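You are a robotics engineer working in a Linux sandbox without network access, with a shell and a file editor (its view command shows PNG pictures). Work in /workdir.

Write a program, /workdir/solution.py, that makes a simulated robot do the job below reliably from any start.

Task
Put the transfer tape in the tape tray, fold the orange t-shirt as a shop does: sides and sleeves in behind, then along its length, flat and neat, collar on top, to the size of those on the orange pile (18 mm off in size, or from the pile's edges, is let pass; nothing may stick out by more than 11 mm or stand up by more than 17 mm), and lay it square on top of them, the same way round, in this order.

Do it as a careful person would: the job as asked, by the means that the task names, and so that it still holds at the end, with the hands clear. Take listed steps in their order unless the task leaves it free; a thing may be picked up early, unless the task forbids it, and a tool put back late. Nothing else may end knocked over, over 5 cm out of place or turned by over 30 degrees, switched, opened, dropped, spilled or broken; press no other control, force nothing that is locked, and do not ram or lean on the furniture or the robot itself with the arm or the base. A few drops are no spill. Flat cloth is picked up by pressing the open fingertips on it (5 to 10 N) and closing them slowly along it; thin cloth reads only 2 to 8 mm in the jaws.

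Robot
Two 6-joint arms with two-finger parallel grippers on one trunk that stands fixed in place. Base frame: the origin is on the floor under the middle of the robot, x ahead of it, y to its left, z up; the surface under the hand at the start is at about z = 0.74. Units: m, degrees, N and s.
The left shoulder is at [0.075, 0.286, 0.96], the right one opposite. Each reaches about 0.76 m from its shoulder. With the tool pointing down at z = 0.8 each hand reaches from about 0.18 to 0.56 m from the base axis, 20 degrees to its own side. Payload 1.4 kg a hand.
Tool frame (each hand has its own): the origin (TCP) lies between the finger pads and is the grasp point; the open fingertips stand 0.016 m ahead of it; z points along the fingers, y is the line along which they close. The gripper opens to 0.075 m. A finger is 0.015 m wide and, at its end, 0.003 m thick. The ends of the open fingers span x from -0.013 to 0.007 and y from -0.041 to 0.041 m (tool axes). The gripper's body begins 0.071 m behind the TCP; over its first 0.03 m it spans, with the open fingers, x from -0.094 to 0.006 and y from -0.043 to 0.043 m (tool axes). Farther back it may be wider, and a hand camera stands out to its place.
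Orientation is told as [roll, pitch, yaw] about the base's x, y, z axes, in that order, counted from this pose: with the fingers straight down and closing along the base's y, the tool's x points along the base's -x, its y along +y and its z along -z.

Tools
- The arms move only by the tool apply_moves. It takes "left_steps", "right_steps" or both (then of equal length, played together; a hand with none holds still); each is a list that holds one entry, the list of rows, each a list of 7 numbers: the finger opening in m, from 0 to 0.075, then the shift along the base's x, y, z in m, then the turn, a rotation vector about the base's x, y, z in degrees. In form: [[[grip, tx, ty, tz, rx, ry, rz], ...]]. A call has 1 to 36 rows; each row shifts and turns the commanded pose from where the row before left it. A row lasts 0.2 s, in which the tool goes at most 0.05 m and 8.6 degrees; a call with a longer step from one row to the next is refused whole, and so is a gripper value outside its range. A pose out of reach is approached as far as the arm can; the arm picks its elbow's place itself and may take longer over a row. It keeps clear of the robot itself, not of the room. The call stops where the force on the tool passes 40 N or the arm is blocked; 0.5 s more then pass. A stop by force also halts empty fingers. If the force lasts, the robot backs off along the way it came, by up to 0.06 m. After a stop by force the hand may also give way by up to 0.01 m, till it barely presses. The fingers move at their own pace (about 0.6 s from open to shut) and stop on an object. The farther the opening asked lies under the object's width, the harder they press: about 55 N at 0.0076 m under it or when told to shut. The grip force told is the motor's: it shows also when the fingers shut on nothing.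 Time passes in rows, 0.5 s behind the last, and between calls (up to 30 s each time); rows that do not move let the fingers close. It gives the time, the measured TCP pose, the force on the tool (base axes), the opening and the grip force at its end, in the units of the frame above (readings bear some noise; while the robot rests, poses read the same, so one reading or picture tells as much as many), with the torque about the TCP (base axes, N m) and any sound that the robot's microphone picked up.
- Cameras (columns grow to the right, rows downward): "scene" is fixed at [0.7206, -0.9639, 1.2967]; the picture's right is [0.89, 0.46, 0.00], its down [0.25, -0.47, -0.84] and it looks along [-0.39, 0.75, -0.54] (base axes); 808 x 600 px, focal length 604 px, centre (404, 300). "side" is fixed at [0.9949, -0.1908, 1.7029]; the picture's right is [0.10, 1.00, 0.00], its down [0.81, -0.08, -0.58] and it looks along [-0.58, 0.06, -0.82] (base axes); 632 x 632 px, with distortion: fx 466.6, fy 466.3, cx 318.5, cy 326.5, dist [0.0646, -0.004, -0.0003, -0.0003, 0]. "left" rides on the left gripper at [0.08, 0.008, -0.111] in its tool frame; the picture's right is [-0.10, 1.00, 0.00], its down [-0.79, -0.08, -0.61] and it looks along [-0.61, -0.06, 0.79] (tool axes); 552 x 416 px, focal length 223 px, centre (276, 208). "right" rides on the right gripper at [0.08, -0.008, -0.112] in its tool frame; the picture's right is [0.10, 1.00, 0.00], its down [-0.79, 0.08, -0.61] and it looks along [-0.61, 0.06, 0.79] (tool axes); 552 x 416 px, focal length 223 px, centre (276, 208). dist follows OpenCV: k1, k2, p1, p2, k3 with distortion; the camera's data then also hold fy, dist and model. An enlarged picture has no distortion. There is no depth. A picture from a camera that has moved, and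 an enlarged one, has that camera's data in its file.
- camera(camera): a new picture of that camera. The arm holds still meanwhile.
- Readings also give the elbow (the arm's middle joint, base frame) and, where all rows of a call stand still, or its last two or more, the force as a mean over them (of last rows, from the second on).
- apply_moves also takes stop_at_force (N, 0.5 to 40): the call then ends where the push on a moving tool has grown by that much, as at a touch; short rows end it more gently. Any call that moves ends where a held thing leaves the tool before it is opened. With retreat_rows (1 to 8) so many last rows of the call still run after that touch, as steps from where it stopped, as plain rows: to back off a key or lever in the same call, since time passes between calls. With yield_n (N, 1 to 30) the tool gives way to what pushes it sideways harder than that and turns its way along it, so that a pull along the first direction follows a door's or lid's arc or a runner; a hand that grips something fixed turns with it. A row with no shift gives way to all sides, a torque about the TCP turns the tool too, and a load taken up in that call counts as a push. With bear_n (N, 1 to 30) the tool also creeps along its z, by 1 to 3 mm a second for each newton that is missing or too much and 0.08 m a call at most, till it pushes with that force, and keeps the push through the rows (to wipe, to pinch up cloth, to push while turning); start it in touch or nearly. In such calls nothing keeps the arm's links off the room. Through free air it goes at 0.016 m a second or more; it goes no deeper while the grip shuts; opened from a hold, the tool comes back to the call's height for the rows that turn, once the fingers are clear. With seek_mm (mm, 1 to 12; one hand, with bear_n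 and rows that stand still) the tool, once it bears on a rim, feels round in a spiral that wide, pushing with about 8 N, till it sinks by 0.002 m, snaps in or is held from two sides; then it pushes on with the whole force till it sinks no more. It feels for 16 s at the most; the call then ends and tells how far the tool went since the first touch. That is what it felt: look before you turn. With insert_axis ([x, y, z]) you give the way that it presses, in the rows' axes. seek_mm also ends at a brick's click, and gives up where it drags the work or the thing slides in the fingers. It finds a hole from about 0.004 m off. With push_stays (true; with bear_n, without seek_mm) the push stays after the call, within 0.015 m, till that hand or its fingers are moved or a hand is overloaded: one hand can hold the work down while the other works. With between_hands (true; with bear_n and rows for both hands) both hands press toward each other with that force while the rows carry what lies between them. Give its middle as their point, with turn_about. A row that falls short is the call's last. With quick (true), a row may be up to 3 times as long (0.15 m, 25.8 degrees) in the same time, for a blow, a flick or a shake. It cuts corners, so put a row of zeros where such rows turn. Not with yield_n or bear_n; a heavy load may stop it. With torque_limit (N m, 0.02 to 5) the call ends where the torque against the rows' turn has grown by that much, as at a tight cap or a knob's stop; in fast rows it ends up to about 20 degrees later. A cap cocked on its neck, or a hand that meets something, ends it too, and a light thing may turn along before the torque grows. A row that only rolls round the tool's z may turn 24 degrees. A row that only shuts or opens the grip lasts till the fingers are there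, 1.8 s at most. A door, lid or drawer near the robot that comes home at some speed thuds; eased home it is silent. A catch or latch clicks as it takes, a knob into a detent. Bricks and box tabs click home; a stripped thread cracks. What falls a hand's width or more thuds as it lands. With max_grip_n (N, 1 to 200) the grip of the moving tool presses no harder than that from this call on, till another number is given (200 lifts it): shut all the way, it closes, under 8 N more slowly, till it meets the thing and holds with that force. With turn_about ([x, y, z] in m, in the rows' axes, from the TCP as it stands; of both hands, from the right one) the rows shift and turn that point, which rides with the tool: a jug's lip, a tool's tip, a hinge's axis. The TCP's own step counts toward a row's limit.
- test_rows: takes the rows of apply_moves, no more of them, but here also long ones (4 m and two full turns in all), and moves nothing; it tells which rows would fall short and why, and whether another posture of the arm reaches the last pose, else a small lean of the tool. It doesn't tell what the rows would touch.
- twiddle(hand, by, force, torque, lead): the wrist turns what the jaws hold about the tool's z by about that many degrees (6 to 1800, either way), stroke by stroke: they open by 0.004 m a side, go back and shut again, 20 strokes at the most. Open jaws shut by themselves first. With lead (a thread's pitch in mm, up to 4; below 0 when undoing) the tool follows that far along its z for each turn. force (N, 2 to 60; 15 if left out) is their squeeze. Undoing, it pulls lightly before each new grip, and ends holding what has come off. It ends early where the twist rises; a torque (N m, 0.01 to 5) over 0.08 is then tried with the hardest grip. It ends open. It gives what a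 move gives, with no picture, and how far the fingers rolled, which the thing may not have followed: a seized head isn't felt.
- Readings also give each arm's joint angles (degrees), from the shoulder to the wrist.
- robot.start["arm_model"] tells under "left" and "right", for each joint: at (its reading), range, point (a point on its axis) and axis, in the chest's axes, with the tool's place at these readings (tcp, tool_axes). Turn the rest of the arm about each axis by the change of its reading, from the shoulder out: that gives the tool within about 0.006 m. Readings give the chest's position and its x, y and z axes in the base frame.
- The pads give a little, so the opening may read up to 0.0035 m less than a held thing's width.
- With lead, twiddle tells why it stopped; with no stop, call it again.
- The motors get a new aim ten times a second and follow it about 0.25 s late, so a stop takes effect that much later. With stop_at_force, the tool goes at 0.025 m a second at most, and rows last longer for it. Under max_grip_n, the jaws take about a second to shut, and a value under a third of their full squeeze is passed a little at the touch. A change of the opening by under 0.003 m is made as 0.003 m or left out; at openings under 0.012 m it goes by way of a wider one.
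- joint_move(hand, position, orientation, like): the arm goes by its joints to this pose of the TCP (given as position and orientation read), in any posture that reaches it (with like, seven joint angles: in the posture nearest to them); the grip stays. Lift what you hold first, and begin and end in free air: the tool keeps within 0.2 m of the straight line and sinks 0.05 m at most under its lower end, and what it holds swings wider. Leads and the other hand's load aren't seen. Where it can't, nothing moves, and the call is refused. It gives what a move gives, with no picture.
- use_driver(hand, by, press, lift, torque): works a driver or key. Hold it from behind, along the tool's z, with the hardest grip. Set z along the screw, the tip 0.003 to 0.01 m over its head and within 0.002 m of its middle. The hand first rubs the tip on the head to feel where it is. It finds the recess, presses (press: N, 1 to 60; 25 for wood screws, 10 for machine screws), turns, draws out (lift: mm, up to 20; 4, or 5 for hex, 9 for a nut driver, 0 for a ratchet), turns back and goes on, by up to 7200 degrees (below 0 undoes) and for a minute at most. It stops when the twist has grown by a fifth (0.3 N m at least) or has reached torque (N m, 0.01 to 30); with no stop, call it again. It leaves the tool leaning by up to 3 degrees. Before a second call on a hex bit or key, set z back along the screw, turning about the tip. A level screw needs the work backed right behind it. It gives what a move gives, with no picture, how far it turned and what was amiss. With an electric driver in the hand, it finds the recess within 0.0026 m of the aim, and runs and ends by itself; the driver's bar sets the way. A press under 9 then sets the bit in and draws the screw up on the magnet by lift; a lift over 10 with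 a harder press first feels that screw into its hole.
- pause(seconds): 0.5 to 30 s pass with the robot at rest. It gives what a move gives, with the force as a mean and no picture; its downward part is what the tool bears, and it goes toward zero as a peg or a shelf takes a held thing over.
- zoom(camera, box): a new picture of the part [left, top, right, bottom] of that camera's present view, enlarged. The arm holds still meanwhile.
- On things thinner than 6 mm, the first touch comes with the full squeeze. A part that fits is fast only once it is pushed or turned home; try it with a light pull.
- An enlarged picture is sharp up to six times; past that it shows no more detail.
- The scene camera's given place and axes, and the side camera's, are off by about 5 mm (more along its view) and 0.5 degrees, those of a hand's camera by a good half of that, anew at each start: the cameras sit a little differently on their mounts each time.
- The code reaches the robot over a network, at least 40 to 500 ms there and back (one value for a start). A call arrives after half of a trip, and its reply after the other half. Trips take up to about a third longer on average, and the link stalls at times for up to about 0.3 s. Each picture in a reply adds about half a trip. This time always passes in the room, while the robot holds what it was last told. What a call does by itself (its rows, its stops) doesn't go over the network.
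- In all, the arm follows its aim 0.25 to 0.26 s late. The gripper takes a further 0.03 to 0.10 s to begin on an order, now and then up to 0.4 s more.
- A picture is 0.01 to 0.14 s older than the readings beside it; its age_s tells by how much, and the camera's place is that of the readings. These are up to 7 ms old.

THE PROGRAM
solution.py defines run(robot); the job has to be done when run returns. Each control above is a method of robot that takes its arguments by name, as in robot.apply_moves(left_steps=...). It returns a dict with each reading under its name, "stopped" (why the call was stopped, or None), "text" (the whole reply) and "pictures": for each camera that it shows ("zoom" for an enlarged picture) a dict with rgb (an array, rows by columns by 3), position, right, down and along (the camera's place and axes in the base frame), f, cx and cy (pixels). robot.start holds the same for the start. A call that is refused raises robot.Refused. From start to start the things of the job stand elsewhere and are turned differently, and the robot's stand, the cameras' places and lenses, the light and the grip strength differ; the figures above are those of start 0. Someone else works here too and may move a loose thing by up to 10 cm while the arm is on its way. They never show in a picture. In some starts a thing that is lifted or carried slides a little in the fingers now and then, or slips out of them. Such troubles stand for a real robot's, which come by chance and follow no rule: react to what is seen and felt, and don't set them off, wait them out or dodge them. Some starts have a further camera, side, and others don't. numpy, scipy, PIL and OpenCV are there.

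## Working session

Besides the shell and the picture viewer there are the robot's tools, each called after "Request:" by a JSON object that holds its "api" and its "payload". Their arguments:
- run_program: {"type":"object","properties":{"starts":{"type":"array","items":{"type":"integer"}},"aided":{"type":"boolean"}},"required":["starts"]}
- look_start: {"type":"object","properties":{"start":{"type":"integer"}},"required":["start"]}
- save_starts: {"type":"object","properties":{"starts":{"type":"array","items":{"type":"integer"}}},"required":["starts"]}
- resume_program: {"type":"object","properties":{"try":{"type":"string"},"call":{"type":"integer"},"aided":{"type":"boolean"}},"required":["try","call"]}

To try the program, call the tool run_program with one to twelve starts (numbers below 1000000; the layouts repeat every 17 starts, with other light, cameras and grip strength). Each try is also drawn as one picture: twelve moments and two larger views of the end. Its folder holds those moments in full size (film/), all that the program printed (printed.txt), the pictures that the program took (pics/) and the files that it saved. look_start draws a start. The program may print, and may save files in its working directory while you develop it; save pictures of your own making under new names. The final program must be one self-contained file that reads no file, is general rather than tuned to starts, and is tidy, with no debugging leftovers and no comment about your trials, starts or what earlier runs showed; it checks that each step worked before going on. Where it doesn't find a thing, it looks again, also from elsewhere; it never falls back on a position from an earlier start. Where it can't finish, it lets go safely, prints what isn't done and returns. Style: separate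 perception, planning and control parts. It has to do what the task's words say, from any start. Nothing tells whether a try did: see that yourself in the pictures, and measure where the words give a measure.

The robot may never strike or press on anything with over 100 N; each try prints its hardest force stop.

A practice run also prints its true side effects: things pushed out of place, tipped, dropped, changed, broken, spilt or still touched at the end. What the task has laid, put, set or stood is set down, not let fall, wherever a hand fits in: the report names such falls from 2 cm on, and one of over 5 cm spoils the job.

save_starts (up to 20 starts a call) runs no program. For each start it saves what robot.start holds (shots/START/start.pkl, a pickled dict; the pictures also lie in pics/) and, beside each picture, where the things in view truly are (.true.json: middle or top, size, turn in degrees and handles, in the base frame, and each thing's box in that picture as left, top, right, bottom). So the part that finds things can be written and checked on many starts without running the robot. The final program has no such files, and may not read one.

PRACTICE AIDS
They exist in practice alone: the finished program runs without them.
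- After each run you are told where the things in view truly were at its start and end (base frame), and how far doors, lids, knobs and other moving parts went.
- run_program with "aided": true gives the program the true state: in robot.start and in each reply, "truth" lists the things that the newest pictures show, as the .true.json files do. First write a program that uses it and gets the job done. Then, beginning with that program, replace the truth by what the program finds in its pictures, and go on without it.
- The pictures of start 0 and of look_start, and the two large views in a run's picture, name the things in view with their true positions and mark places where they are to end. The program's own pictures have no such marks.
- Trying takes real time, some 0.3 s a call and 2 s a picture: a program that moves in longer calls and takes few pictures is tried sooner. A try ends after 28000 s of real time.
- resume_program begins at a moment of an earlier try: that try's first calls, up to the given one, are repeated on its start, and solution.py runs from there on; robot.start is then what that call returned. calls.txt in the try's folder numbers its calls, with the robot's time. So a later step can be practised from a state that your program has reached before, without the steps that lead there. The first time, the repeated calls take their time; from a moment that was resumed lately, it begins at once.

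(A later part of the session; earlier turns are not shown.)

```bash
cd /workdir/src; cat d_plan.py
```

```text
# ---------------------------------------------------------------- planning

MOUNTING_PLATE = (np.array([0, 0, 0.875]), np.array([0.18, 0.44, 0.015]))
FAR_EDGE = 0.735
LINE_OF_SIGHT = unit(np.array([-0.3, 0, 1]))
HANDOVER = np.array([0.42, 0, CLOTH])
CARRY_HEIGHT = 0.04
SHIRT_MIDDLE = 0.23
HALF_LENGTH = 0.243
# Towed by a corner, a folded shirt follows like a trailer this long, askew by these angles on the table and the pile.
TRAILER, SKEW_ON_TABLE, SKEW_ON_PILE = 0.2, 38, 44
# The step of that way at which it is checked, the angle that it lags behind a trailer there, and its last corner then.
MIDWAY, LAG_MIDWAY, LAST_CORNER = 11, 10.5, (0.078, 0.112)
FRICTION_RADIUS = 0.095
# How a folded shirt is tugged at a corner: how far in the fingers pinch, how far off the diagonal they may pull,
# what the cloth takes up of the pull (along and across the shirt), and how likely the layers are to shift.
Corner = namedtuple('Corner', 'inset cone slack risk')
FOLD_CORNER = Corner((0.005, 0.017), 50, (-0.004, 0), 1)
HEM_CORNER = Corner((0.002, 0.017), 10, (-0.005, 0.004), 2)
LONGEST_TUG = 0.025
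CORNERS = (FOLD_CORNER, HEM_CORNER, HEM_CORNER, FOLD_CORNER)
# After a miss, a pinch is set this much farther in from the cloth's edge.
DEEPER = 0.003


def raised(pose, height):
    return pose[0] + height * UP, pose[1]


def step_of(paths, index):
    return {hand: path[index] for hand, path in paths.items()}


def frames_between(start, pivot, place, heading, count=10):
    """The frames of cloth that is turned about a point of its axis while this moves to a place."""
    return [Frame(Frame(start.at(pivot) + share * (2 - share) * (place - start.at(pivot)), angle).at(-pivot), angle)
            for share in np.linspace(0, 1, count) for angle in [start.heading + share * wrap(heading - start.heading)]]


def under_mount(frame, shape):
    """How far a shape reaches in under the plate that the arms stand on."""
    points, (front, side, _) = frame.world(rim(shape)), MOUNTING_PLATE[1]
    return (front - points[np.abs(points[:, 1]) < side, 0]).max(initial=0)


class Planner:
    """Finds poses and paths within the arms' range and clear of the robot, the pile and the tray."""

    def __init__(self, arms):
        self.arms = arms
        self.pile = self.tray = None

    def boxes(self):
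        return [box for box in (self.pile, self.tray) if box]

    def faults(self, tips, axes):
        """For each step of a path, how far it leaves the arms' range or comes too near to something."""
        found, balls = [], {}
        for hand in tips:
            beyond, balls[hand] = self.arms[hand].posture(tips[hand], axes[hand])
            x, z = balls[hand][..., 0], balls[hand][..., 2]
            plate = length(np.maximum(np.abs(balls[hand] - MOUNTING_PLATE[0]) - MOUNTING_PLATE[1], 0))
            column = length(np.maximum(np.abs(balls[hand] - self.arms[hand].base) - 0.04 * UP, 0))
            room = np.min([z - TABLE] + [np.hypot(np.maximum(outside(balls[hand], box), 0), np.maximum(z - box.top, 0))
                                         for box in self.boxes()], 0)
            found += [beyond, 500 * (BALL_RADII + 0.016 - plate), 500 * (BALL_RADII + 0.07 - column)[:, :10],
                      500 * (BALL_RADII + 0.008 - room)[:, 1:], 500 * (BALL_RADII + x - FAR_EDGE)]
        if len(tips) == 2:
            gaps = length(balls['left'][:, :, None] - balls['right'][:, None]) - BALL_RADII[:, None] - BALL_RADII
            found.append(500 * (0.028 - gaps.min(2)))
        return np.maximum(np.hstack(found), 0)

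    def worst_faults(self, hand, tips, axes):
        return self.faults({hand: tips}, {hand: axes}).max(1)

    def eased(self, paths, level=(), fixed=()):
        """Leans and turns the tools as little as it takes to make the fingertips' paths possible.

        At the steps in `level` both fingertips of a hand stay equally high; those in `fixed` stay as they are.
        """
        hands = list(paths)
        count = len(paths[hands[0]])
        tips = {hand: np.array([tip for tip, _ in paths[hand]]) for hand in hands}
        wanted = {hand: np.array([axes for _, axes in paths[hand]]) for hand in hands}
        levelled, free = np.zeros((count, 1)), np.ones((count, 1))
        levelled[list(level)], free[list(fixed)] = 40, 0

        def turned(changes):
            return {hand: turn(change * FLAT) @ turn(change * UP) @ wanted[hand]
                    for hand, change in zip(hands, np.hsplit(changes * free, len(hands)))}

        def costs(x):
            changes = x.reshape(count, -1)
            axes = turned(changes)
            return np.hstack([levelled * np.array([axes[hand][:, 2, 1] for hand in hands]).T,
                              changes * np.tile([1, 1, 2.5], len(hands)) / 30,
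                              np.diff(changes * free, axis=0, prepend=(changes * free)[:1]) / 15,
                              self.faults(tips, axes)]).ravel()

        x = np.zeros(count * 3 * len(hands))
        if self.faults(tips, wanted).max() > 0:
            block = np.ones((len(costs(x)) // count, 3 * len(hands)))
            x = least_squares(costs, x, jac_sparsity=kron(diags([1., 1.], [0, -1], (count, count)), block),
                              x_scale=10., ftol=1e-4, max_nfev=150).x
        axes = turned(x.reshape(count, -1))
        self.last = (self.faults(tips, axes).max(), np.abs(x.reshape(count, -1)).max(0).round())  # DEV
        return {hand: list(zip(tips[hand], axes[hand])) for hand in hands}

    def swing(self, starts, goals, clearance, count=7):
        """Ways through free air round the arms' bases, with a clearance over what lies beneath them."""
        def polar(base, tip, axes):
            azimuth = heading_of(tip - base)
            lean = unit(np.cross(axes[:, 2], UP)) * np.degrees(np.arccos(np.clip(-axes[2, 2], -1, 1)))
            twist = wrap(heading_of(-(turn(-lean) @ axes)[:, 0]) - azimuth)
            return np.r_[length((tip - base) * FLAT), azimuth, max(tip[2], TABLE + clearance), twist, lean]

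        paths = {}
        for hand, goal in goals.items():
            base, paths[hand] = self.arms[hand].base, [starts[hand]]
            for reach, azimuth, z, twist, *lean in np.linspace(polar(base, *starts[hand]), polar(base, *goal), count):
                tip = base + reach * toward(azimuth)
                z = max([z] + [box.top + clearance for box in self.boxes() if outside(tip, box) < 0.06])
                paths[hand].append((at_height(tip, z), turn(lean) @ tool(azimuth + twist)))
            paths[hand].append(goal)
        return {hand: path[1:] for hand, path in self.eased(paths, fixed=[0, -1]).items()}

    def rest_pose(self, hand):
        return at_height(self.arms[hand].base + [0.28, 0.06 * SIDE[hand], 0], 0.9), tool(-50 * SIDE[hand])

    def view_pose(self, hand, target, distance, twist=0., slant=(0., 0.), divide=None, floor=0.83):
        """A pose from which the camera sees the target, on the hand's own side of y = divide.

        The twist of the tool and the slant of the look (outward, inward to the other arm) are wishes,
        counted from the arm's line and mirrored for the right hand.
        """
        arm, side = self.arms[hand], SIDE[hand]
        azimuth = heading_of(target - arm.base)
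        out, left = toward(azimuth), toward(azimuth + 90)
        twists, outward, leftward, scales = np.array(list(product(
            range(-105, 106, 15), range(-21, 57, 7), range(-30, 31, 10), (1, 0.85, 0.7)))).T
        axes = turn(leftward[:, None] * out - outward[:, None] * left) @ turn(twists[:, None] * UP) @ tool(azimuth)
        sight = axes @ LINE_OF_SIGHT
        tips = target - distance * scales[:, None] * sight - axes @ CAMERA
        wished = turn(-side * slant[1] * out - slant[0] * left) @ -UP
        cost = (np.abs(twists - side * twist) / 60 + 4 * length(sight - wished) + 4 * (1 - scales)
                + 5 * self.worst_faults(hand, tips, axes) + 500 * np.maximum(floor - tips[:, 2], 0))
        if divide is not None:
            over = side * (divide - arm.posture(tips, axes)[1][..., 1]) + BALL_RADII + 0.015
            cost += 500 * np.maximum(over.max(1), 0)
        return tips[cost.argmin()], axes[cost.argmin()]

    def roll_grips(self, hand, places):
        """Poses that hold the roll at the places, all with the least lean that reaches them, or None."""
        twists, options = np.arange(-100, 101, 10), []
        for lean in range(0, 57, 4):
            poses, total = [], lean / 20
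            for place in places:
                yaws = heading_of(place - self.arms[hand].base) + twists
                axes = np.array([tool(yaw, lean, yaw) for yaw in yaws])
                tips = place + (0.009 + lean / 20000) * UP + 0.008 * axes[..., 2] * FLAT
                fingers = tips + np.array([-0.045, 0.045])[:, None, None] * axes[..., 1]
                cost = np.abs(twists) / 90 + sum(500 * np.maximum(0.012 - outside(fingers, box).min(0), 0)
                                                 for box in self.boxes() if outside(place, box) > 0)
                cost += sum(5 * self.worst_faults(hand, tips + rise * UP, axes) for rise in (0, CARRY_HEIGHT))
                poses.append((tips[cost.argmin()], axes[cost.argmin()]))
                total += cost.min()
            options.append((total, poses))
        total, poses = min(options, key=lambda option: option[0])
        return poses if total < 12 else None

    def upset(self, roll):
        """Whether the roll stands on edge, or is so near the tray's rim that it may lean on it."""
        return roll.on_edge or abs(outside(roll.centre, self.tray)) < 0.035

    def nudge(self, roll):
        """A stroke of the nearer hand, away from the tray's rim and just over it, that lays an upset roll flat."""
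        hand = min(HANDS, key=lambda hand: length(roll.centre - self.arms[hand].base))
        way = unit((roll.centre - self.tray.frame.origin) * FLAT) * np.sign(outside(roll.centre, self.tray))
        if roll.on_edge:
            way = roll.axis * np.sign(roll.axis @ way)
        middle = at_height(roll.centre, self.tray.top + 0.007)
        axes = tool(heading_of(middle - self.arms[hand].base))
        return self.eased({hand: [(middle + reach * way, axes) for reach in (-0.048, -0.018, 0.012)]})

    def crowding(self, frames, outline):
        """How much cloth that passes through the frames would rub on the pile or the tray, or leave the table."""
        points = np.array([frame.world(rim(outline)) for frame in frames])
        room = np.min([outside(points, box) for box in self.boxes()] + [FAR_EDGE - points[..., 0]], 0).min(1)
        return (np.maximum(0.03 - room, 0) ** 2).sum() / 0.01 ** 2

    def slide(self, frames, contacts):
        """Paths of fingertips that bear on the cloth at (u, v, yaw) and keep it taut on its way through the frames."""
        middle, paths = np.mean(list(contacts.values()), 0)[:2], {}
        for hand, (*spot, yaw) in contacts.items():
            paths[hand] = [(frame.at(*spot + 0.006 * min(1, step / 3) * unit(spot - middle)), tool(frame.heading + yaw))
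                           for step, frame in enumerate(frames)]
        return self.eased(paths, level=range(len(frames)))

    def spin(self, shirt):
        """Turns the flat shirt to lie across the robot's front, collar to the right."""
        options = [frames_between(shirt.frame, SHIRT_MIDDLE, np.array([0.4, y, CLOTH]), 95)
                   for y in np.arange(-0.14, 0.15, 0.01)]
        frames = min(options, key=lambda frames: self.crowding(frames + 3 * frames[-1:], SHIRT)
                     + 20 * abs(frames[-1].at(SHIRT_MIDDLE)[1]))
        return self.slide(frames, {'left': (0.36, 0.125, -35), 'right': (0.075, -0.15, -65)}), frames[-1]

    def flip(self, shirt, fold):
        """Lifts the shirt by the line of its far fold and lays it face down, that fold next to the robot."""
        laid = Frame([0.195 + fold, shirt.at(SHIRT_MIDDLE)[1] - SHIRT_MIDDLE], 90)
        paths = {}
        for hand, u in (('left', 0.45), ('right', 0.05)):
            start, end = shirt.at(u, -fold - 0.003), laid.at(u + 0.004 * SIDE[hand], fold)
            top = np.array([0.62, end[1], CLOTH + 0.385])
            tips = [start + share * (top - start) * [share, share, 1] for share in (0, 0.08, 0.3, 0.55, 0.8, 1)]
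            tips += [end + 0.01 * UP + share * (top - end - 0.01 * UP) for share in (0.85, 0.65, 0.45, 0.27, 0.12, 0)]
            yaws = np.interp(range(12), [0, 5], [shirt.heading - 90, 0]) - 90 * SIDE[hand]
            leans = np.interp(range(12), [7, 11], [0, 25])
            paths[hand] = [(tip, tool(yaw, lean, 180)) for tip, yaw, lean in zip(tips, yaws, leans)]
        return self.eased(paths, level=[0]), laid

    def fold_over(self, fold, grips):
        """Arches from points, gripped at a yaw that changes on the way, over a line at a distance from the fold."""
        paths = {}
        for hand, (start, width, first, last, lean, height) in grips.items():
            radius = -fold.local(start)[1] - width - 0.015
            paths[hand] = [(start + radius * (1 - np.cos(angle)) * fold.across
                            + (0.55 * radius * np.sin(angle) + height * min(1, angle)) * UP,
                            tool(fold.heading + np.interp(angle, [0.4, 2.6], [first, last]),
                                 lean * angle / np.pi, fold.heading + 90))
                           for angle in np.radians([0, 25, 60, 90, 120, 150, 180])]
        return self.eased(paths, level=[0])

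    def side_fold(self, fold, hem_corner, cuff, width, deeper):
        """Folds the second side in by the hem's corner and the sleeve's tip; a little narrower at the sleeve."""
        tip = cuff.at(0.021 + deeper, 0.015 + deeper)
        yaw = min(range(0, -36, -5), key=lambda yaw: -yaw / 5 + self.worst_faults(
            'right', tip[None], tool(fold.heading + yaw, 15, fold.heading + yaw)[None])[0])
        log('   sleeve yaw', yaw)  # DEV
        return self.fold_over(fold, {
            'left': (hem_corner + (0.015 + deeper) * (fold.across - fold.along), width, -180, -180, 0, 0.018),
            'right': (tip, width - 0.005, yaw, yaw / 2, 15, 0.027)})

    def strip_slide(self, strip):
        """Turns the strip to where both hands can fold it along its length."""
        options = []
        for heading, y in product(range(36, 61, 4), np.arange(-0.26, 0.05, 0.015)):
            fold = Frame([0.25, y], heading)
            frames = frames_between(strip.frame, 0.35, fold.at(0.41), heading)
            options.append((self.crowding(frames + 3 * [frames[-1], fold], strip.shape)
                            + (abs(y + 0.17) / 0.05) ** 2 + (abs(heading - 42) / 10) ** 2, frames))
        frames = min(options, key=lambda option: option[0])[1]
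        return self.slide(frames, {'left': (0.4, 0, -90), 'right': (0.05, 0, -90)}), frames[-1]

    def shoulders(self, frame, grips, steps, level=()):
        """Paths of the hands that hold the shoulders, through steps of (advance, height, lean)."""
        return self.eased({hand: [(frame.at(u + advance, v - 0.003 * SIDE[hand] * (height > 0)) + height * UP,
                                   turn(lean * frame.across) @ tool(frame.heading - 90 - 25 * SIDE[hand]))
                                  for advance, height, lean in steps] for hand, (u, v) in grips.items()}, level)

    def collar_lift(self, strip, grips):
        """Lifts the strip by its shoulders, which draws the hem nearer."""
        return self.shoulders(strip, grips, [(0, 0, 0), (0, 0.03, 0), (-0.012, 0.12, 0), (-0.04, 0.21, 0),
                                             (-0.08, 0.265, 0)], [0])

    def collar_lay(self, hem, grips, deeper):
        """Lays the lifted shoulders on the hem (a frame at its middle), the collar flush with it.

        They are laid a little to the left, since towing the folded shirt shifts its upper half to the right.
        """
        return self.shoulders(hem, {hand: (-u - 0.044 - 2 * deeper, v + 0.011) for hand, (u, v) in grips.items()},
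                              [(-0.19, 0.165, 0), (-0.13, 0.145, 7), (-0.065, 0.1, 13), (-0.015, 0.05, 20),
                               (0, 0.037, 20), (0, 0.031, 20)])

    def packet_slide(self, packet):
        """Brings the folded shirt to where its way onto the pile begins."""
        pile = self.pile.frame
        options = [frames_between(packet.frame, 0, pile.at(0.155 - back, 0.36), pile.heading + 45)
                   for back in np.arange(0, 0.1, 0.01)]
        frames = min(options, key=lambda frames: self.crowding(frames[-1:], footprint(packet))
                     + 100 * length(frames[-1].origin - options[0][-1].origin))
        return self.slide(frames, {'right': (0, 0, -45)}), frames[-1]

    def berth(self, packet):
        """Where the folded shirt belongs: on the pile, a little way out if its fold would touch the robot's mount."""
        pile = self.pile.frame
        return Frame(pile.at(np.clip(under_mount(pile, packet.shape) - 0.004, 0, 0.008)), pile.heading)

    def drag(self, packet, deeper, drift=0.):
        """Tows the folded shirt by the right end of its fold up onto the pile, so that it ends in line with it.

        Gives the path, and a frame at the place that the shirt's last corner should have at the step MIDWAY.
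        From there on the path swerves to make up for that corner's drift to the side.
        """
        grip, top = corners_of(packet.shape)[0] + [0.005 + deeper, 0.016 + deeper], self.pile.top
        goal = self.berth(packet)
        first, last = toward(packet.frame.heading + SKEW_ON_TABLE), toward(goal.heading + SKEW_ON_PILE)
        start, end = packet.frame.at(*grip) + TRAILER * first, goal.at(*grip + [0.001, 0]) + TRAILER * last
        way = length(end - start)
        knots = np.array([start, start - 0.3 * way * first, end + 0.45 * way * last, end])
        t = np.linspace(0, 1, 16)[:, None]
        axle = np.hstack([(1 - t) ** 3, 3 * t * (1 - t) ** 2, 3 * t ** 2 * (1 - t), t ** 3]) @ knots
        ahead = unit(np.hstack([(1 - t) ** 2, 2 * t * (1 - t), t ** 2]) @ np.diff(knots, axis=0))
        tips, headings = axle + TRAILER * ahead, heading_of(-ahead) - SKEW_ON_TABLE
        gone = np.r_[0, np.cumsum(length(np.diff(tips, axis=0)))]
        hitch = Frame(tips[MIDWAY], headings[MIDWAY] - LAG_MIDWAY)
        swerve = np.clip(drift, -0.04, 0.02) * unit(np.cross(UP, tips[-1] - tips[MIDWAY]))
        tips[MIDWAY:] += np.sin(np.linspace(0, np.pi, len(tips) - MIDWAY))[:, None] * swerve
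        tips[:, 2] = np.interp(gone, [0, 0.07, gone[-1] - 0.08, gone[-1]], [CLOTH, top + 0.06, top + 0.06, top + 0.018])
        path = [(tip, tool(heading - 90)) for tip, heading in zip(tips, headings)]
        return self.eased({'right': path}, level=[0]), Frame(hitch.at(*LAST_CORNER - grip), hitch.heading + 45)

    def watch_pose(self, packet, corner):
        """Where the left hand looks at the towed shirt's last corner, out of the right hand's way."""
        return self.view_pose('left', corner.at(-0.02, -0.11), 0.44, twist=-60, slant=(25, -15),
                              divide=packet.frame.origin[1] - 0.02, floor=0.87)

    def deviation(self, packet):
        """How far the edges of the shirt on the pile lie from where they belong."""
        outline = footprint(self.pile)
        return max(np.abs(self.berth(packet).local(packet.frame.world(outline)) - outline).max(),
                   under_mount(packet.frame, packet.shape) - 0.016)

    def tug(self, packet, corners, misses):
        """The largest of the outward pulls at corners that together square the shirt on the pile, or None.

        A corner is left alone where it is out of reach, and is shunned after misses at it.
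        """
        frame, goal, yaw = packet.frame, self.berth(packet), packet.frame.heading - 90
        leans = np.arange(-35, 26, 5)
        leaning = np.array([tool(yaw, lean, yaw) for lean in leans])
        grips, pulls, effects = {}, [], []
        for index, (corner, kind, diagonal) in enumerate(zip(corners, CORNERS, DIAGONALS)):
            inset = np.add(kind.inset, DEEPER * misses[index])
            tip = at_height(corner - inset * diagonal @ frame.axes, self.pile.top + 0.012)
            awkward = self.worst_faults('right', np.tile(tip, (len(leans), 1)), leaning) + np.abs(leans) / 60
            log('   corner', index, tip, awkward.min().round(1))  # DEV
            if awkward.min() > 10:
                continue
            grips[index], lever = (tip, leaning[awkward.argmin()]), (tip - frame.origin) * FLAT
            for angle in range(-kind.cone, kind.cone + 1, 10):
                shift = toward(heading_of(lever) + angle)
                spin = np.cross(lever, shift) / FRICTION_RADIUS ** 2
                pulls.append(np.outer(np.arange(4) == index, shift + np.cross(spin, lever)))
                effort = 0.1 * (kind.risk + misses[index] + awkward.min() / 2) * length(pulls[-1][index])
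                effects.append([*goal.axes @ shift, CORNER_RADIUS * spin[2], effort])
        if not grips:
            return None
        wanted = [*-goal.local(frame.origin), CORNER_RADIUS * np.radians(wrap(goal.heading - frame.heading)), 0]
        ways = 0.9 * np.tensordot(nnls(np.transpose(effects), wanted)[0], pulls, 1)
        best = (length(ways) * np.where(outside(corners, self.pile) > 0.012, 0.3, 1) * (length(ways) > 0.005)).argmax()
        log('   tug at', best, goal.local(grips.get(best, [UP])[0]), 'by', (1000 * ways @ goal.axes.T).round().astype(int).tolist())  # DEV
        if length(ways[best]) < 0.005:
            return None
        (tip, axes), inward = grips[best], -DIAGONALS[best, 0] * frame.along
        slack = CORNERS[best].slack * DIAGONALS[best] @ frame.axes
        end = tip + unit(ways[best]) * min(length(ways[best]), LONGEST_TUG) + slack
        path = [tip, tip + 0.014 * UP + 0.008 * inward, end + 0.014 * UP, end + 0.006 * UP]
        return self.eased({'right': [(point, axes) for point in path]}, level=range(len(path))), inward, best
```

```bash
cd /workdir/src; cat e_ctl.py g_run.py x8.py x1.py
```

```text
# ---------------------------------------------------------------- control

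ROW_TIME = 0.2
WIDE_OPEN = 0.075
DOWNWARD = [0, 0, -1]
CLEARANCE = 0.1
HOVER_HEIGHT = 0.06
# What the fingers read on a pleat of one layer of cloth, and on one of the shirt's front and back together.
THIN_PINCH, THICK_PINCH = 0.0014, 0.0025


class Hands:
    """Moves both hands in true poses, and takes their pictures."""

    def __init__(self, robot):
        self.robot, self.reply = robot, robot.start
        chest, axes = np.array(robot.start['chest position']), np.array(robot.start['chest axes'])
        self.arms = {}
        for hand in HANDS:
            joints = np.array(robot.start['arm_model'][hand]['point']) @ axes + chest
            self.arms[hand] = Arm(at_height(joints[0], joints[1][2]))
        self.planner = Planner(self.arms)
        self.opening = dict.fromkeys(HANDS, WIDE_OPEN)

    def reading(self, hand):
        axes = Rotation.from_euler('xyz', self.reply[hand + '_orientation'], degrees=True).as_matrix() @ tool(0)
        return np.array(self.reply[hand + '_position']) + axes @ FINGERTIP, axes

    def pose(self, hand):
        return self.arms[hand].true_pose(self.reading(hand))

    def gap(self, hand):
        return self.reply[hand + '_finger_gap']

    def look(self, hands):
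        """A picture of each hand's camera, once the arms have come to rest."""
        for _ in range(4):
            before = [self.reading(hand)[0] for hand in hands]
            self.reply = self.robot.pause(seconds=0.5)
            if length(np.array([self.reading(hand)[0] for hand in hands]) - before).max() < 0.001:
                break
        return [View(self.picture(hand), self.arms[hand], self.reading(hand), self.gap(hand)) for hand in hands]

    def picture(self, hand):
        return self.robot.camera(camera=hand)['pictures'][hand]

    def send(self, rows, **options):
        for first in range(0, max(map(len, rows.values())), 36):
            steps = {hand + '_steps': [np.array(part[first:first + 36], float).tolist()] for hand, part in rows.items()}
            self.reply = self.robot.apply_moves(**steps, **options)
            if self.reply['stopped']:
                break
        self.opening.update({hand: part[-1][0] for hand, part in rows.items()})

    def grip(self, hands, *openings, **options):
        self.send({hand: [[opening] + [0] * 6 for opening in openings] for hand in hands}, **options)

    def follow(self, paths, speed, opening=None, since=None, **options):
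        """Goes through the poses, from where the hands are or by the steps from the poses in `since`."""
        aims = {hand: [self.arms[hand].reading_for(since[hand]) if since else self.reading(hand)]
                + [self.arms[hand].reading_for(pose) for pose in path] for hand, path in paths.items()}
        places = {hand: np.array([tip - axes @ FINGERTIP for tip, axes in aim]) for hand, aim in aims.items()}
        turns = {hand: Rotation.from_matrix([axes for _, axes in aim]) for hand, aim in aims.items()}
        times = np.max([np.maximum(length(np.diff(places[hand], axis=0)) / speed,
                                   np.degrees((turns[hand][1:] * turns[hand][:-1].inv()).magnitude()) / 42)
                        for hand in paths], 0)
        clock = np.r_[0, np.cumsum(times + 1e-6)]
        ticks = np.linspace(0, clock[-1], int(np.ceil(clock[-1] / ROW_TIME)) + 1)
        rows = {}
        for hand in paths:
            shifts = np.diff([np.interp(ticks, clock, line) for line in places[hand].T]).T
            tools = Slerp(clock, turns[hand])(ticks)
            rows[hand] = np.c_[np.full(len(shifts), self.opening[hand] if opening is None else opening),
                               shifts, (tools[1:] * tools[:-1].inv()).as_rotvec(degrees=True)]
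        self.send(rows, **options)

    def off(self, goals):
        return max(length(self.pose(hand)[0] - goal[0]) for hand, goal in goals.items())

    def settle(self, goals, tolerance=0.002):
        """Makes up for what the soft joints fall short of a pose; tells whether the hands are near it."""
        for share in (1, 1, 0.6):
            if self.off(goals) > tolerance:
                self.follow({hand: [(share * tip + (1 - share) * self.pose(hand)[0], axes)]
                             for hand, (tip, axes) in goals.items()}, 0.08)
        log('   unsettled', *[(1000 * (self.pose(h)[0] - p[0])).round(1) for h, p in goals.items()]) if self.off(goals) > 0.006 else 0  # DEV
        return self.off(goals) < 0.015

    def swing(self, goals, opening=None, clearance=CLEARANCE, speed=0.24):
        self.follow(self.planner.swing({hand: self.pose(hand) for hand in goals}, goals, clearance), speed, opening)
        return self.off(goals) < 0.035

    def rest(self, hands):
        for hand in hands:
            if self.off({hand: self.planner.rest_pose(hand)}) > 0.035:
                self.swing({hand: self.planner.rest_pose(hand)})

    def travel(self, goals, opening):
        """Goes through free air; where that is held up, one hand after the other, by way of their rests."""
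        if not self.swing(goals, opening):
            log('   travel held up', self.off(goals))  # DEV
            self.rest(HANDS)
            if not all([self.swing({hand: goal}, opening) for hand, goal in goals.items()]):
                raise Mishap('a hand does not get to its place')

    def hover(self, poses, opening):
        self.travel({hand: raised(pose, HOVER_HEIGHT) for hand, pose in poses.items()}, opening)

    def bear(self, hands, force):
        """Lets the hands sink till they bear on something with this force."""
        self.send({hand: [[self.opening[hand]] + [0] * 6] * 6 for hand in hands}, bear_n=force, insert_axis=DOWNWARD)

    def press(self, poses, force):
        """Sets the open fingertips down at the poses and bears on them."""
        self.settle({hand: raised(pose, 0.032) for hand, pose in poses.items()}, 0.004)
        if not self.settle({hand: raised(pose, 0.01) for hand, pose in poses.items()}):
            raise Mishap('a hand does not get to its place')
        log('   over', *[(1000 * (self.pose(h)[0] - p[0])).round(1) for h, p in poses.items()])  # DEV
        self.bear(poses, force)
        log('   bear', *[(1000 * (self.pose(h)[0] - p[0])).round(1) for h, p in poses.items()])  # DEV

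    def slide(self, paths):
        """Takes the cloth along under the open fingertips."""
        self.press(step_of(paths, 0), 4)
        self.follow(step_of(paths, slice(1, None)), 0.09, since=step_of(paths, 0), bear_n=4, insert_axis=DOWNWARD)
        log('   slid', *[(1000 * (self.pose(h)[0] - p[-1][0])).round(1) for h, p in paths.items()])  # DEV
        ends = {hand: [(at_height(tip, self.pose(hand)[0][2]), axes)]
                for hand, (tip, axes) in step_of(paths, -1).items()}
        self.follow(ends, 0.05, bear_n=4, insert_axis=DOWNWARD)
        self.withdraw(paths)

    def pinch(self, poses, thickness, creep=np.zeros(3)):
        """Pinches up at least this thickness of cloth and lifts it a little; the hands `creep` as the fingers shut."""
        self.press(poses, 8)
        openings = [*np.arange(max(self.opening[hand] for hand in poses) - 0.01, 0.0115, -0.01), 0]
        step = creep / len(openings) - 1e-4 * UP
        self.send({hand: [[opening, *step, 0, 0, 0] for opening in openings] for hand in poses})
        log('   shut', *[(1000 * (self.pose(h)[0] - p[0])).round(1) for h, p in poses.items()], [self.gap(h) for h in poses])  # DEV
        self.follow({hand: [raised(self.pose(hand), 0.025)] for hand in poses}, 0.1)
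        log('   lift', *[(1000 * (self.pose(h)[0] - p[0])).round(1) for h, p in poses.items()], [self.gap(h) for h in poses])  # DEV
        if min(map(self.gap, poses)) < thickness:
            raise Mishap('the cloth cannot be pinched up')

    def carry(self, paths, speed):
        """Takes pinched cloth along the paths; where the arms are held up, on from the next step."""
        done, count = 1, max(map(len, paths.values()))
        while done < count:
            self.follow(step_of(paths, slice(done, None)), speed)
            log('   carried', *[(1000 * (self.pose(h)[0] - p[-1][0])).round(1) for h, p in paths.items()], [self.gap(h) for h in paths])  # DEV
            done += 1 + np.argmin([self.off(step_of(paths, index)) for index in range(done, count)])
            if not self.holds_cloth(paths) and done < count / 2:
                self.follow(step_of(paths, slice(done - 1, 0, -1)), speed)
                raise Mishap('the cloth slipped from the fingers')

    def tow(self, hand, path):
        """Draws pinched cloth along a path step by step, so that the soft joints keep closely to it."""
        for pose in path:
            if self.holds_cloth([hand]):
                self.follow({hand: [pose]}, 0.09)

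    def holds_cloth(self, hands):
        return min(map(self.gap, hands)) > THIN_PINCH / 2

    def stroke_out(self, ends, *ways):
        """Lets go low over the cloth and moves on, so that the pinched ends lie down flat."""
        self.settle(ends)
        self.grip(ends, 0.02)
        self.follow(self.planner.eased({hand: [(tip + share * way, axes) for share in (0.5, 1)]
                                        for (hand, (tip, axes)), way in zip(ends.items(), ways)}), 0.06)
        self.withdraw(ends)

    def let_go(self):
        """Sets down whatever the hands have shut on, and opens them."""
        tips = {hand: self.pose(hand)[0] for hand in HANDS if self.opening[hand] == 0}
        if tips:
            floors = {hand: max([CLOTH] + [box.top for box in self.planner.boxes() if outside(tip, box) < 0.02])
                      for hand, tip in tips.items()}
            self.follow({hand: [(at_height(tip, floors[hand] + 0.01), self.pose(hand)[1])]
                         for hand, tip in tips.items()}, 0.08)
            self.release(tips, min(max(map(self.gap, tips)) + 0.02, WIDE_OPEN))

    def holds_roll(self, hand):
        if self.reply['stopped']:
            self.grip([hand], 0)
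        return 0.03 < self.gap(hand) < 0.06

    def ferry(self, hand, start, goal):
        """Lifts the roll and takes it over the goal; tells whether it is still in the hand."""
        if self.holds_roll(hand):
            self.settle({hand: raised(start, CARRY_HEIGHT)}, 0.005)
        if self.holds_roll(hand):
            self.swing({hand: raised(goal, CARRY_HEIGHT)}, None, 0.016, 0.16)
        if self.holds_roll(hand):
            self.settle({hand: raised(goal, CARRY_HEIGHT)}, 0.005)
        return self.holds_roll(hand)

    def set_down(self, hand, goal):
        """Sets the roll down and lets go; fingers that have lost it rise before they open."""
        if self.holds_roll(hand):
            self.settle({hand: raised(goal, 0.016)}, 0.004)
        if self.holds_roll(hand):
            self.bear([hand], 2)
        if not self.holds_roll(hand) and self.gap(hand) < 0.006:
            print('The tape is not in the hand.')
            self.withdraw([hand], 0.03)
        log('   down', self.pose(hand)[0], self.gap(hand))  # DEV
        self.release([hand], 0.064, max_grip_n=200)

    def stroke(self, paths):
        """Draws the shut fingers lightly along a path."""
        self.hover(step_of(paths, 0), 0.002)
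        self.settle({hand: raised(path[0], 0.02) for hand, path in paths.items()}, 0.004)
        self.settle(step_of(paths, 0))
        self.follow(step_of(paths, slice(1, None)), 0.04)
        log('   stroked', *[(1000 * (self.pose(h)[0] - p[-1][0])).round(1) for h, p in paths.items()], self.planner.last)  # DEV
        self.withdraw(paths)

    def withdraw(self, hands, distance=0.045):
        poses = {hand: self.pose(hand) for hand in hands}
        self.follow({hand: [(tip + distance * unit(UP - 2 * axes[:, 2]), axes)]
                     for hand, (tip, axes) in poses.items()}, 0.12)

    def release(self, hands, opening=0.022, **options):
        self.grip(hands, opening, **options)
        self.withdraw(hands)


def run(robot):
    job = Job(robot)
    steps = {'find the things': job.survey,
             'put the tape in its tray': job.put_tape_away,
             'fold the first side in': job.fold_first_side,
             'fold the second side in': job.fold_second_side,
             'fold the shirt along its length': job.fold_in_half,
             'lay it on the pile': job.lay_on_pile,
             'square it on the pile': job.square_on_pile}
    try:
        for name, step in list(steps.items()):
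            step()
            print(f'Done: {name}.')
            del steps[name]
    except Exception as trouble:  # Whatever it is, the hands still have to let go.
        print(f'Stopped: {trouble}. Not done: {"; ".join(steps)}.')
    try:
        job.hands.let_go()
        job.hands.rest(HANDS)
    except robot.Refused as refusal:
        print(f'The hands could not be moved clear: {refusal}')
def main(robot):
    job = begin(robot); hands = job.hands; pl = job.planner
    job.survey(); job.put_tape_away()
    rng = np.random.default_rng(which())
    for n in range(8):
        tray = pl.tray; side = rng.integers(4) * 90 + rng.uniform(-35, 35); off = rng.uniform(-0.022, 0.018)
        d = toward(side); r = min(np.array([tray.length, tray.width]) / 2 / np.maximum(np.abs(tray.frame.axes @ d), 1e-6))
        spot = tray.frame.origin + (r + off) * d
        tr = pl.tray; pl.tray = None; grips = pl.roll_grips('left', [job.tape.centre + 0.004 * UP, spot]); pl.tray = tr
        if not grips or outside(job.tape.centre, tray) > -0.045: 
            log('SKIP', outside(job.tape.centre, tray))
            if not grips: continue
            # recentre with closing along the nearer wall
            loc = tray.frame.local(job.tape.centre); slack = np.array([tray.length, tray.width]) / 2 - np.abs(loc)
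            yaws = tray.frame.heading + (90 if slack.argmax() == 0 else 0) + np.array([0, 180]); yaw = min(yaws, key=lambda y: abs(wrap(y - heading_of(job.tape.centre - hands.arms['left'].base))))
            grips[0] = pl.eased({'left': [(job.tape.centre + 0.014 * UP, tool(yaw))]}, level=[0])['left'][0]
        g, goal = grips
        hands.hover({'left': g}, 0.066); hands.settle({'left': raised(g, 0.025)}); hands.settle({'left': g}); hands.grip(['left'], 0, max_grip_n=15)
        if hands.ferry('left', hands.pose('left'), goal): hands.grip(['left'], 0.062, 0.062, max_grip_n=200)
        else: hands.set_down('left', goal)
        hands.withdraw(['left'])
        views = job.look_at({'left': hands.pose('left')[0]}, 0.24); job.tape = job.search('tape', find_tape, views)
        log('DROP', n, 'side %.0f off %.0f' % (side, 1000 * off), TAP.truth['transfer tape']['centre'], TAP.truth['tape tray']['centre'])
        try: job.put_tape_away()
        except Trouble as e: log('TROUBLE', e)
        log('AFTER', n, TAP.truth['transfer tape']['centre'], TAP.truth['tape tray']['centre'], TAP.truth['tape tray']['yaw'])
def main(robot):
    job = begin(robot); hands = job.hands
    for step in ('survey', 'put_tape_away', 'fold_first_side', 'fold_second_side', 'fold_in_half','lay_on_pile','square_on_pile'):
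        getattr(job, step)(); checkpoint(job, step)
    job.hands.rest(HANDS)
```

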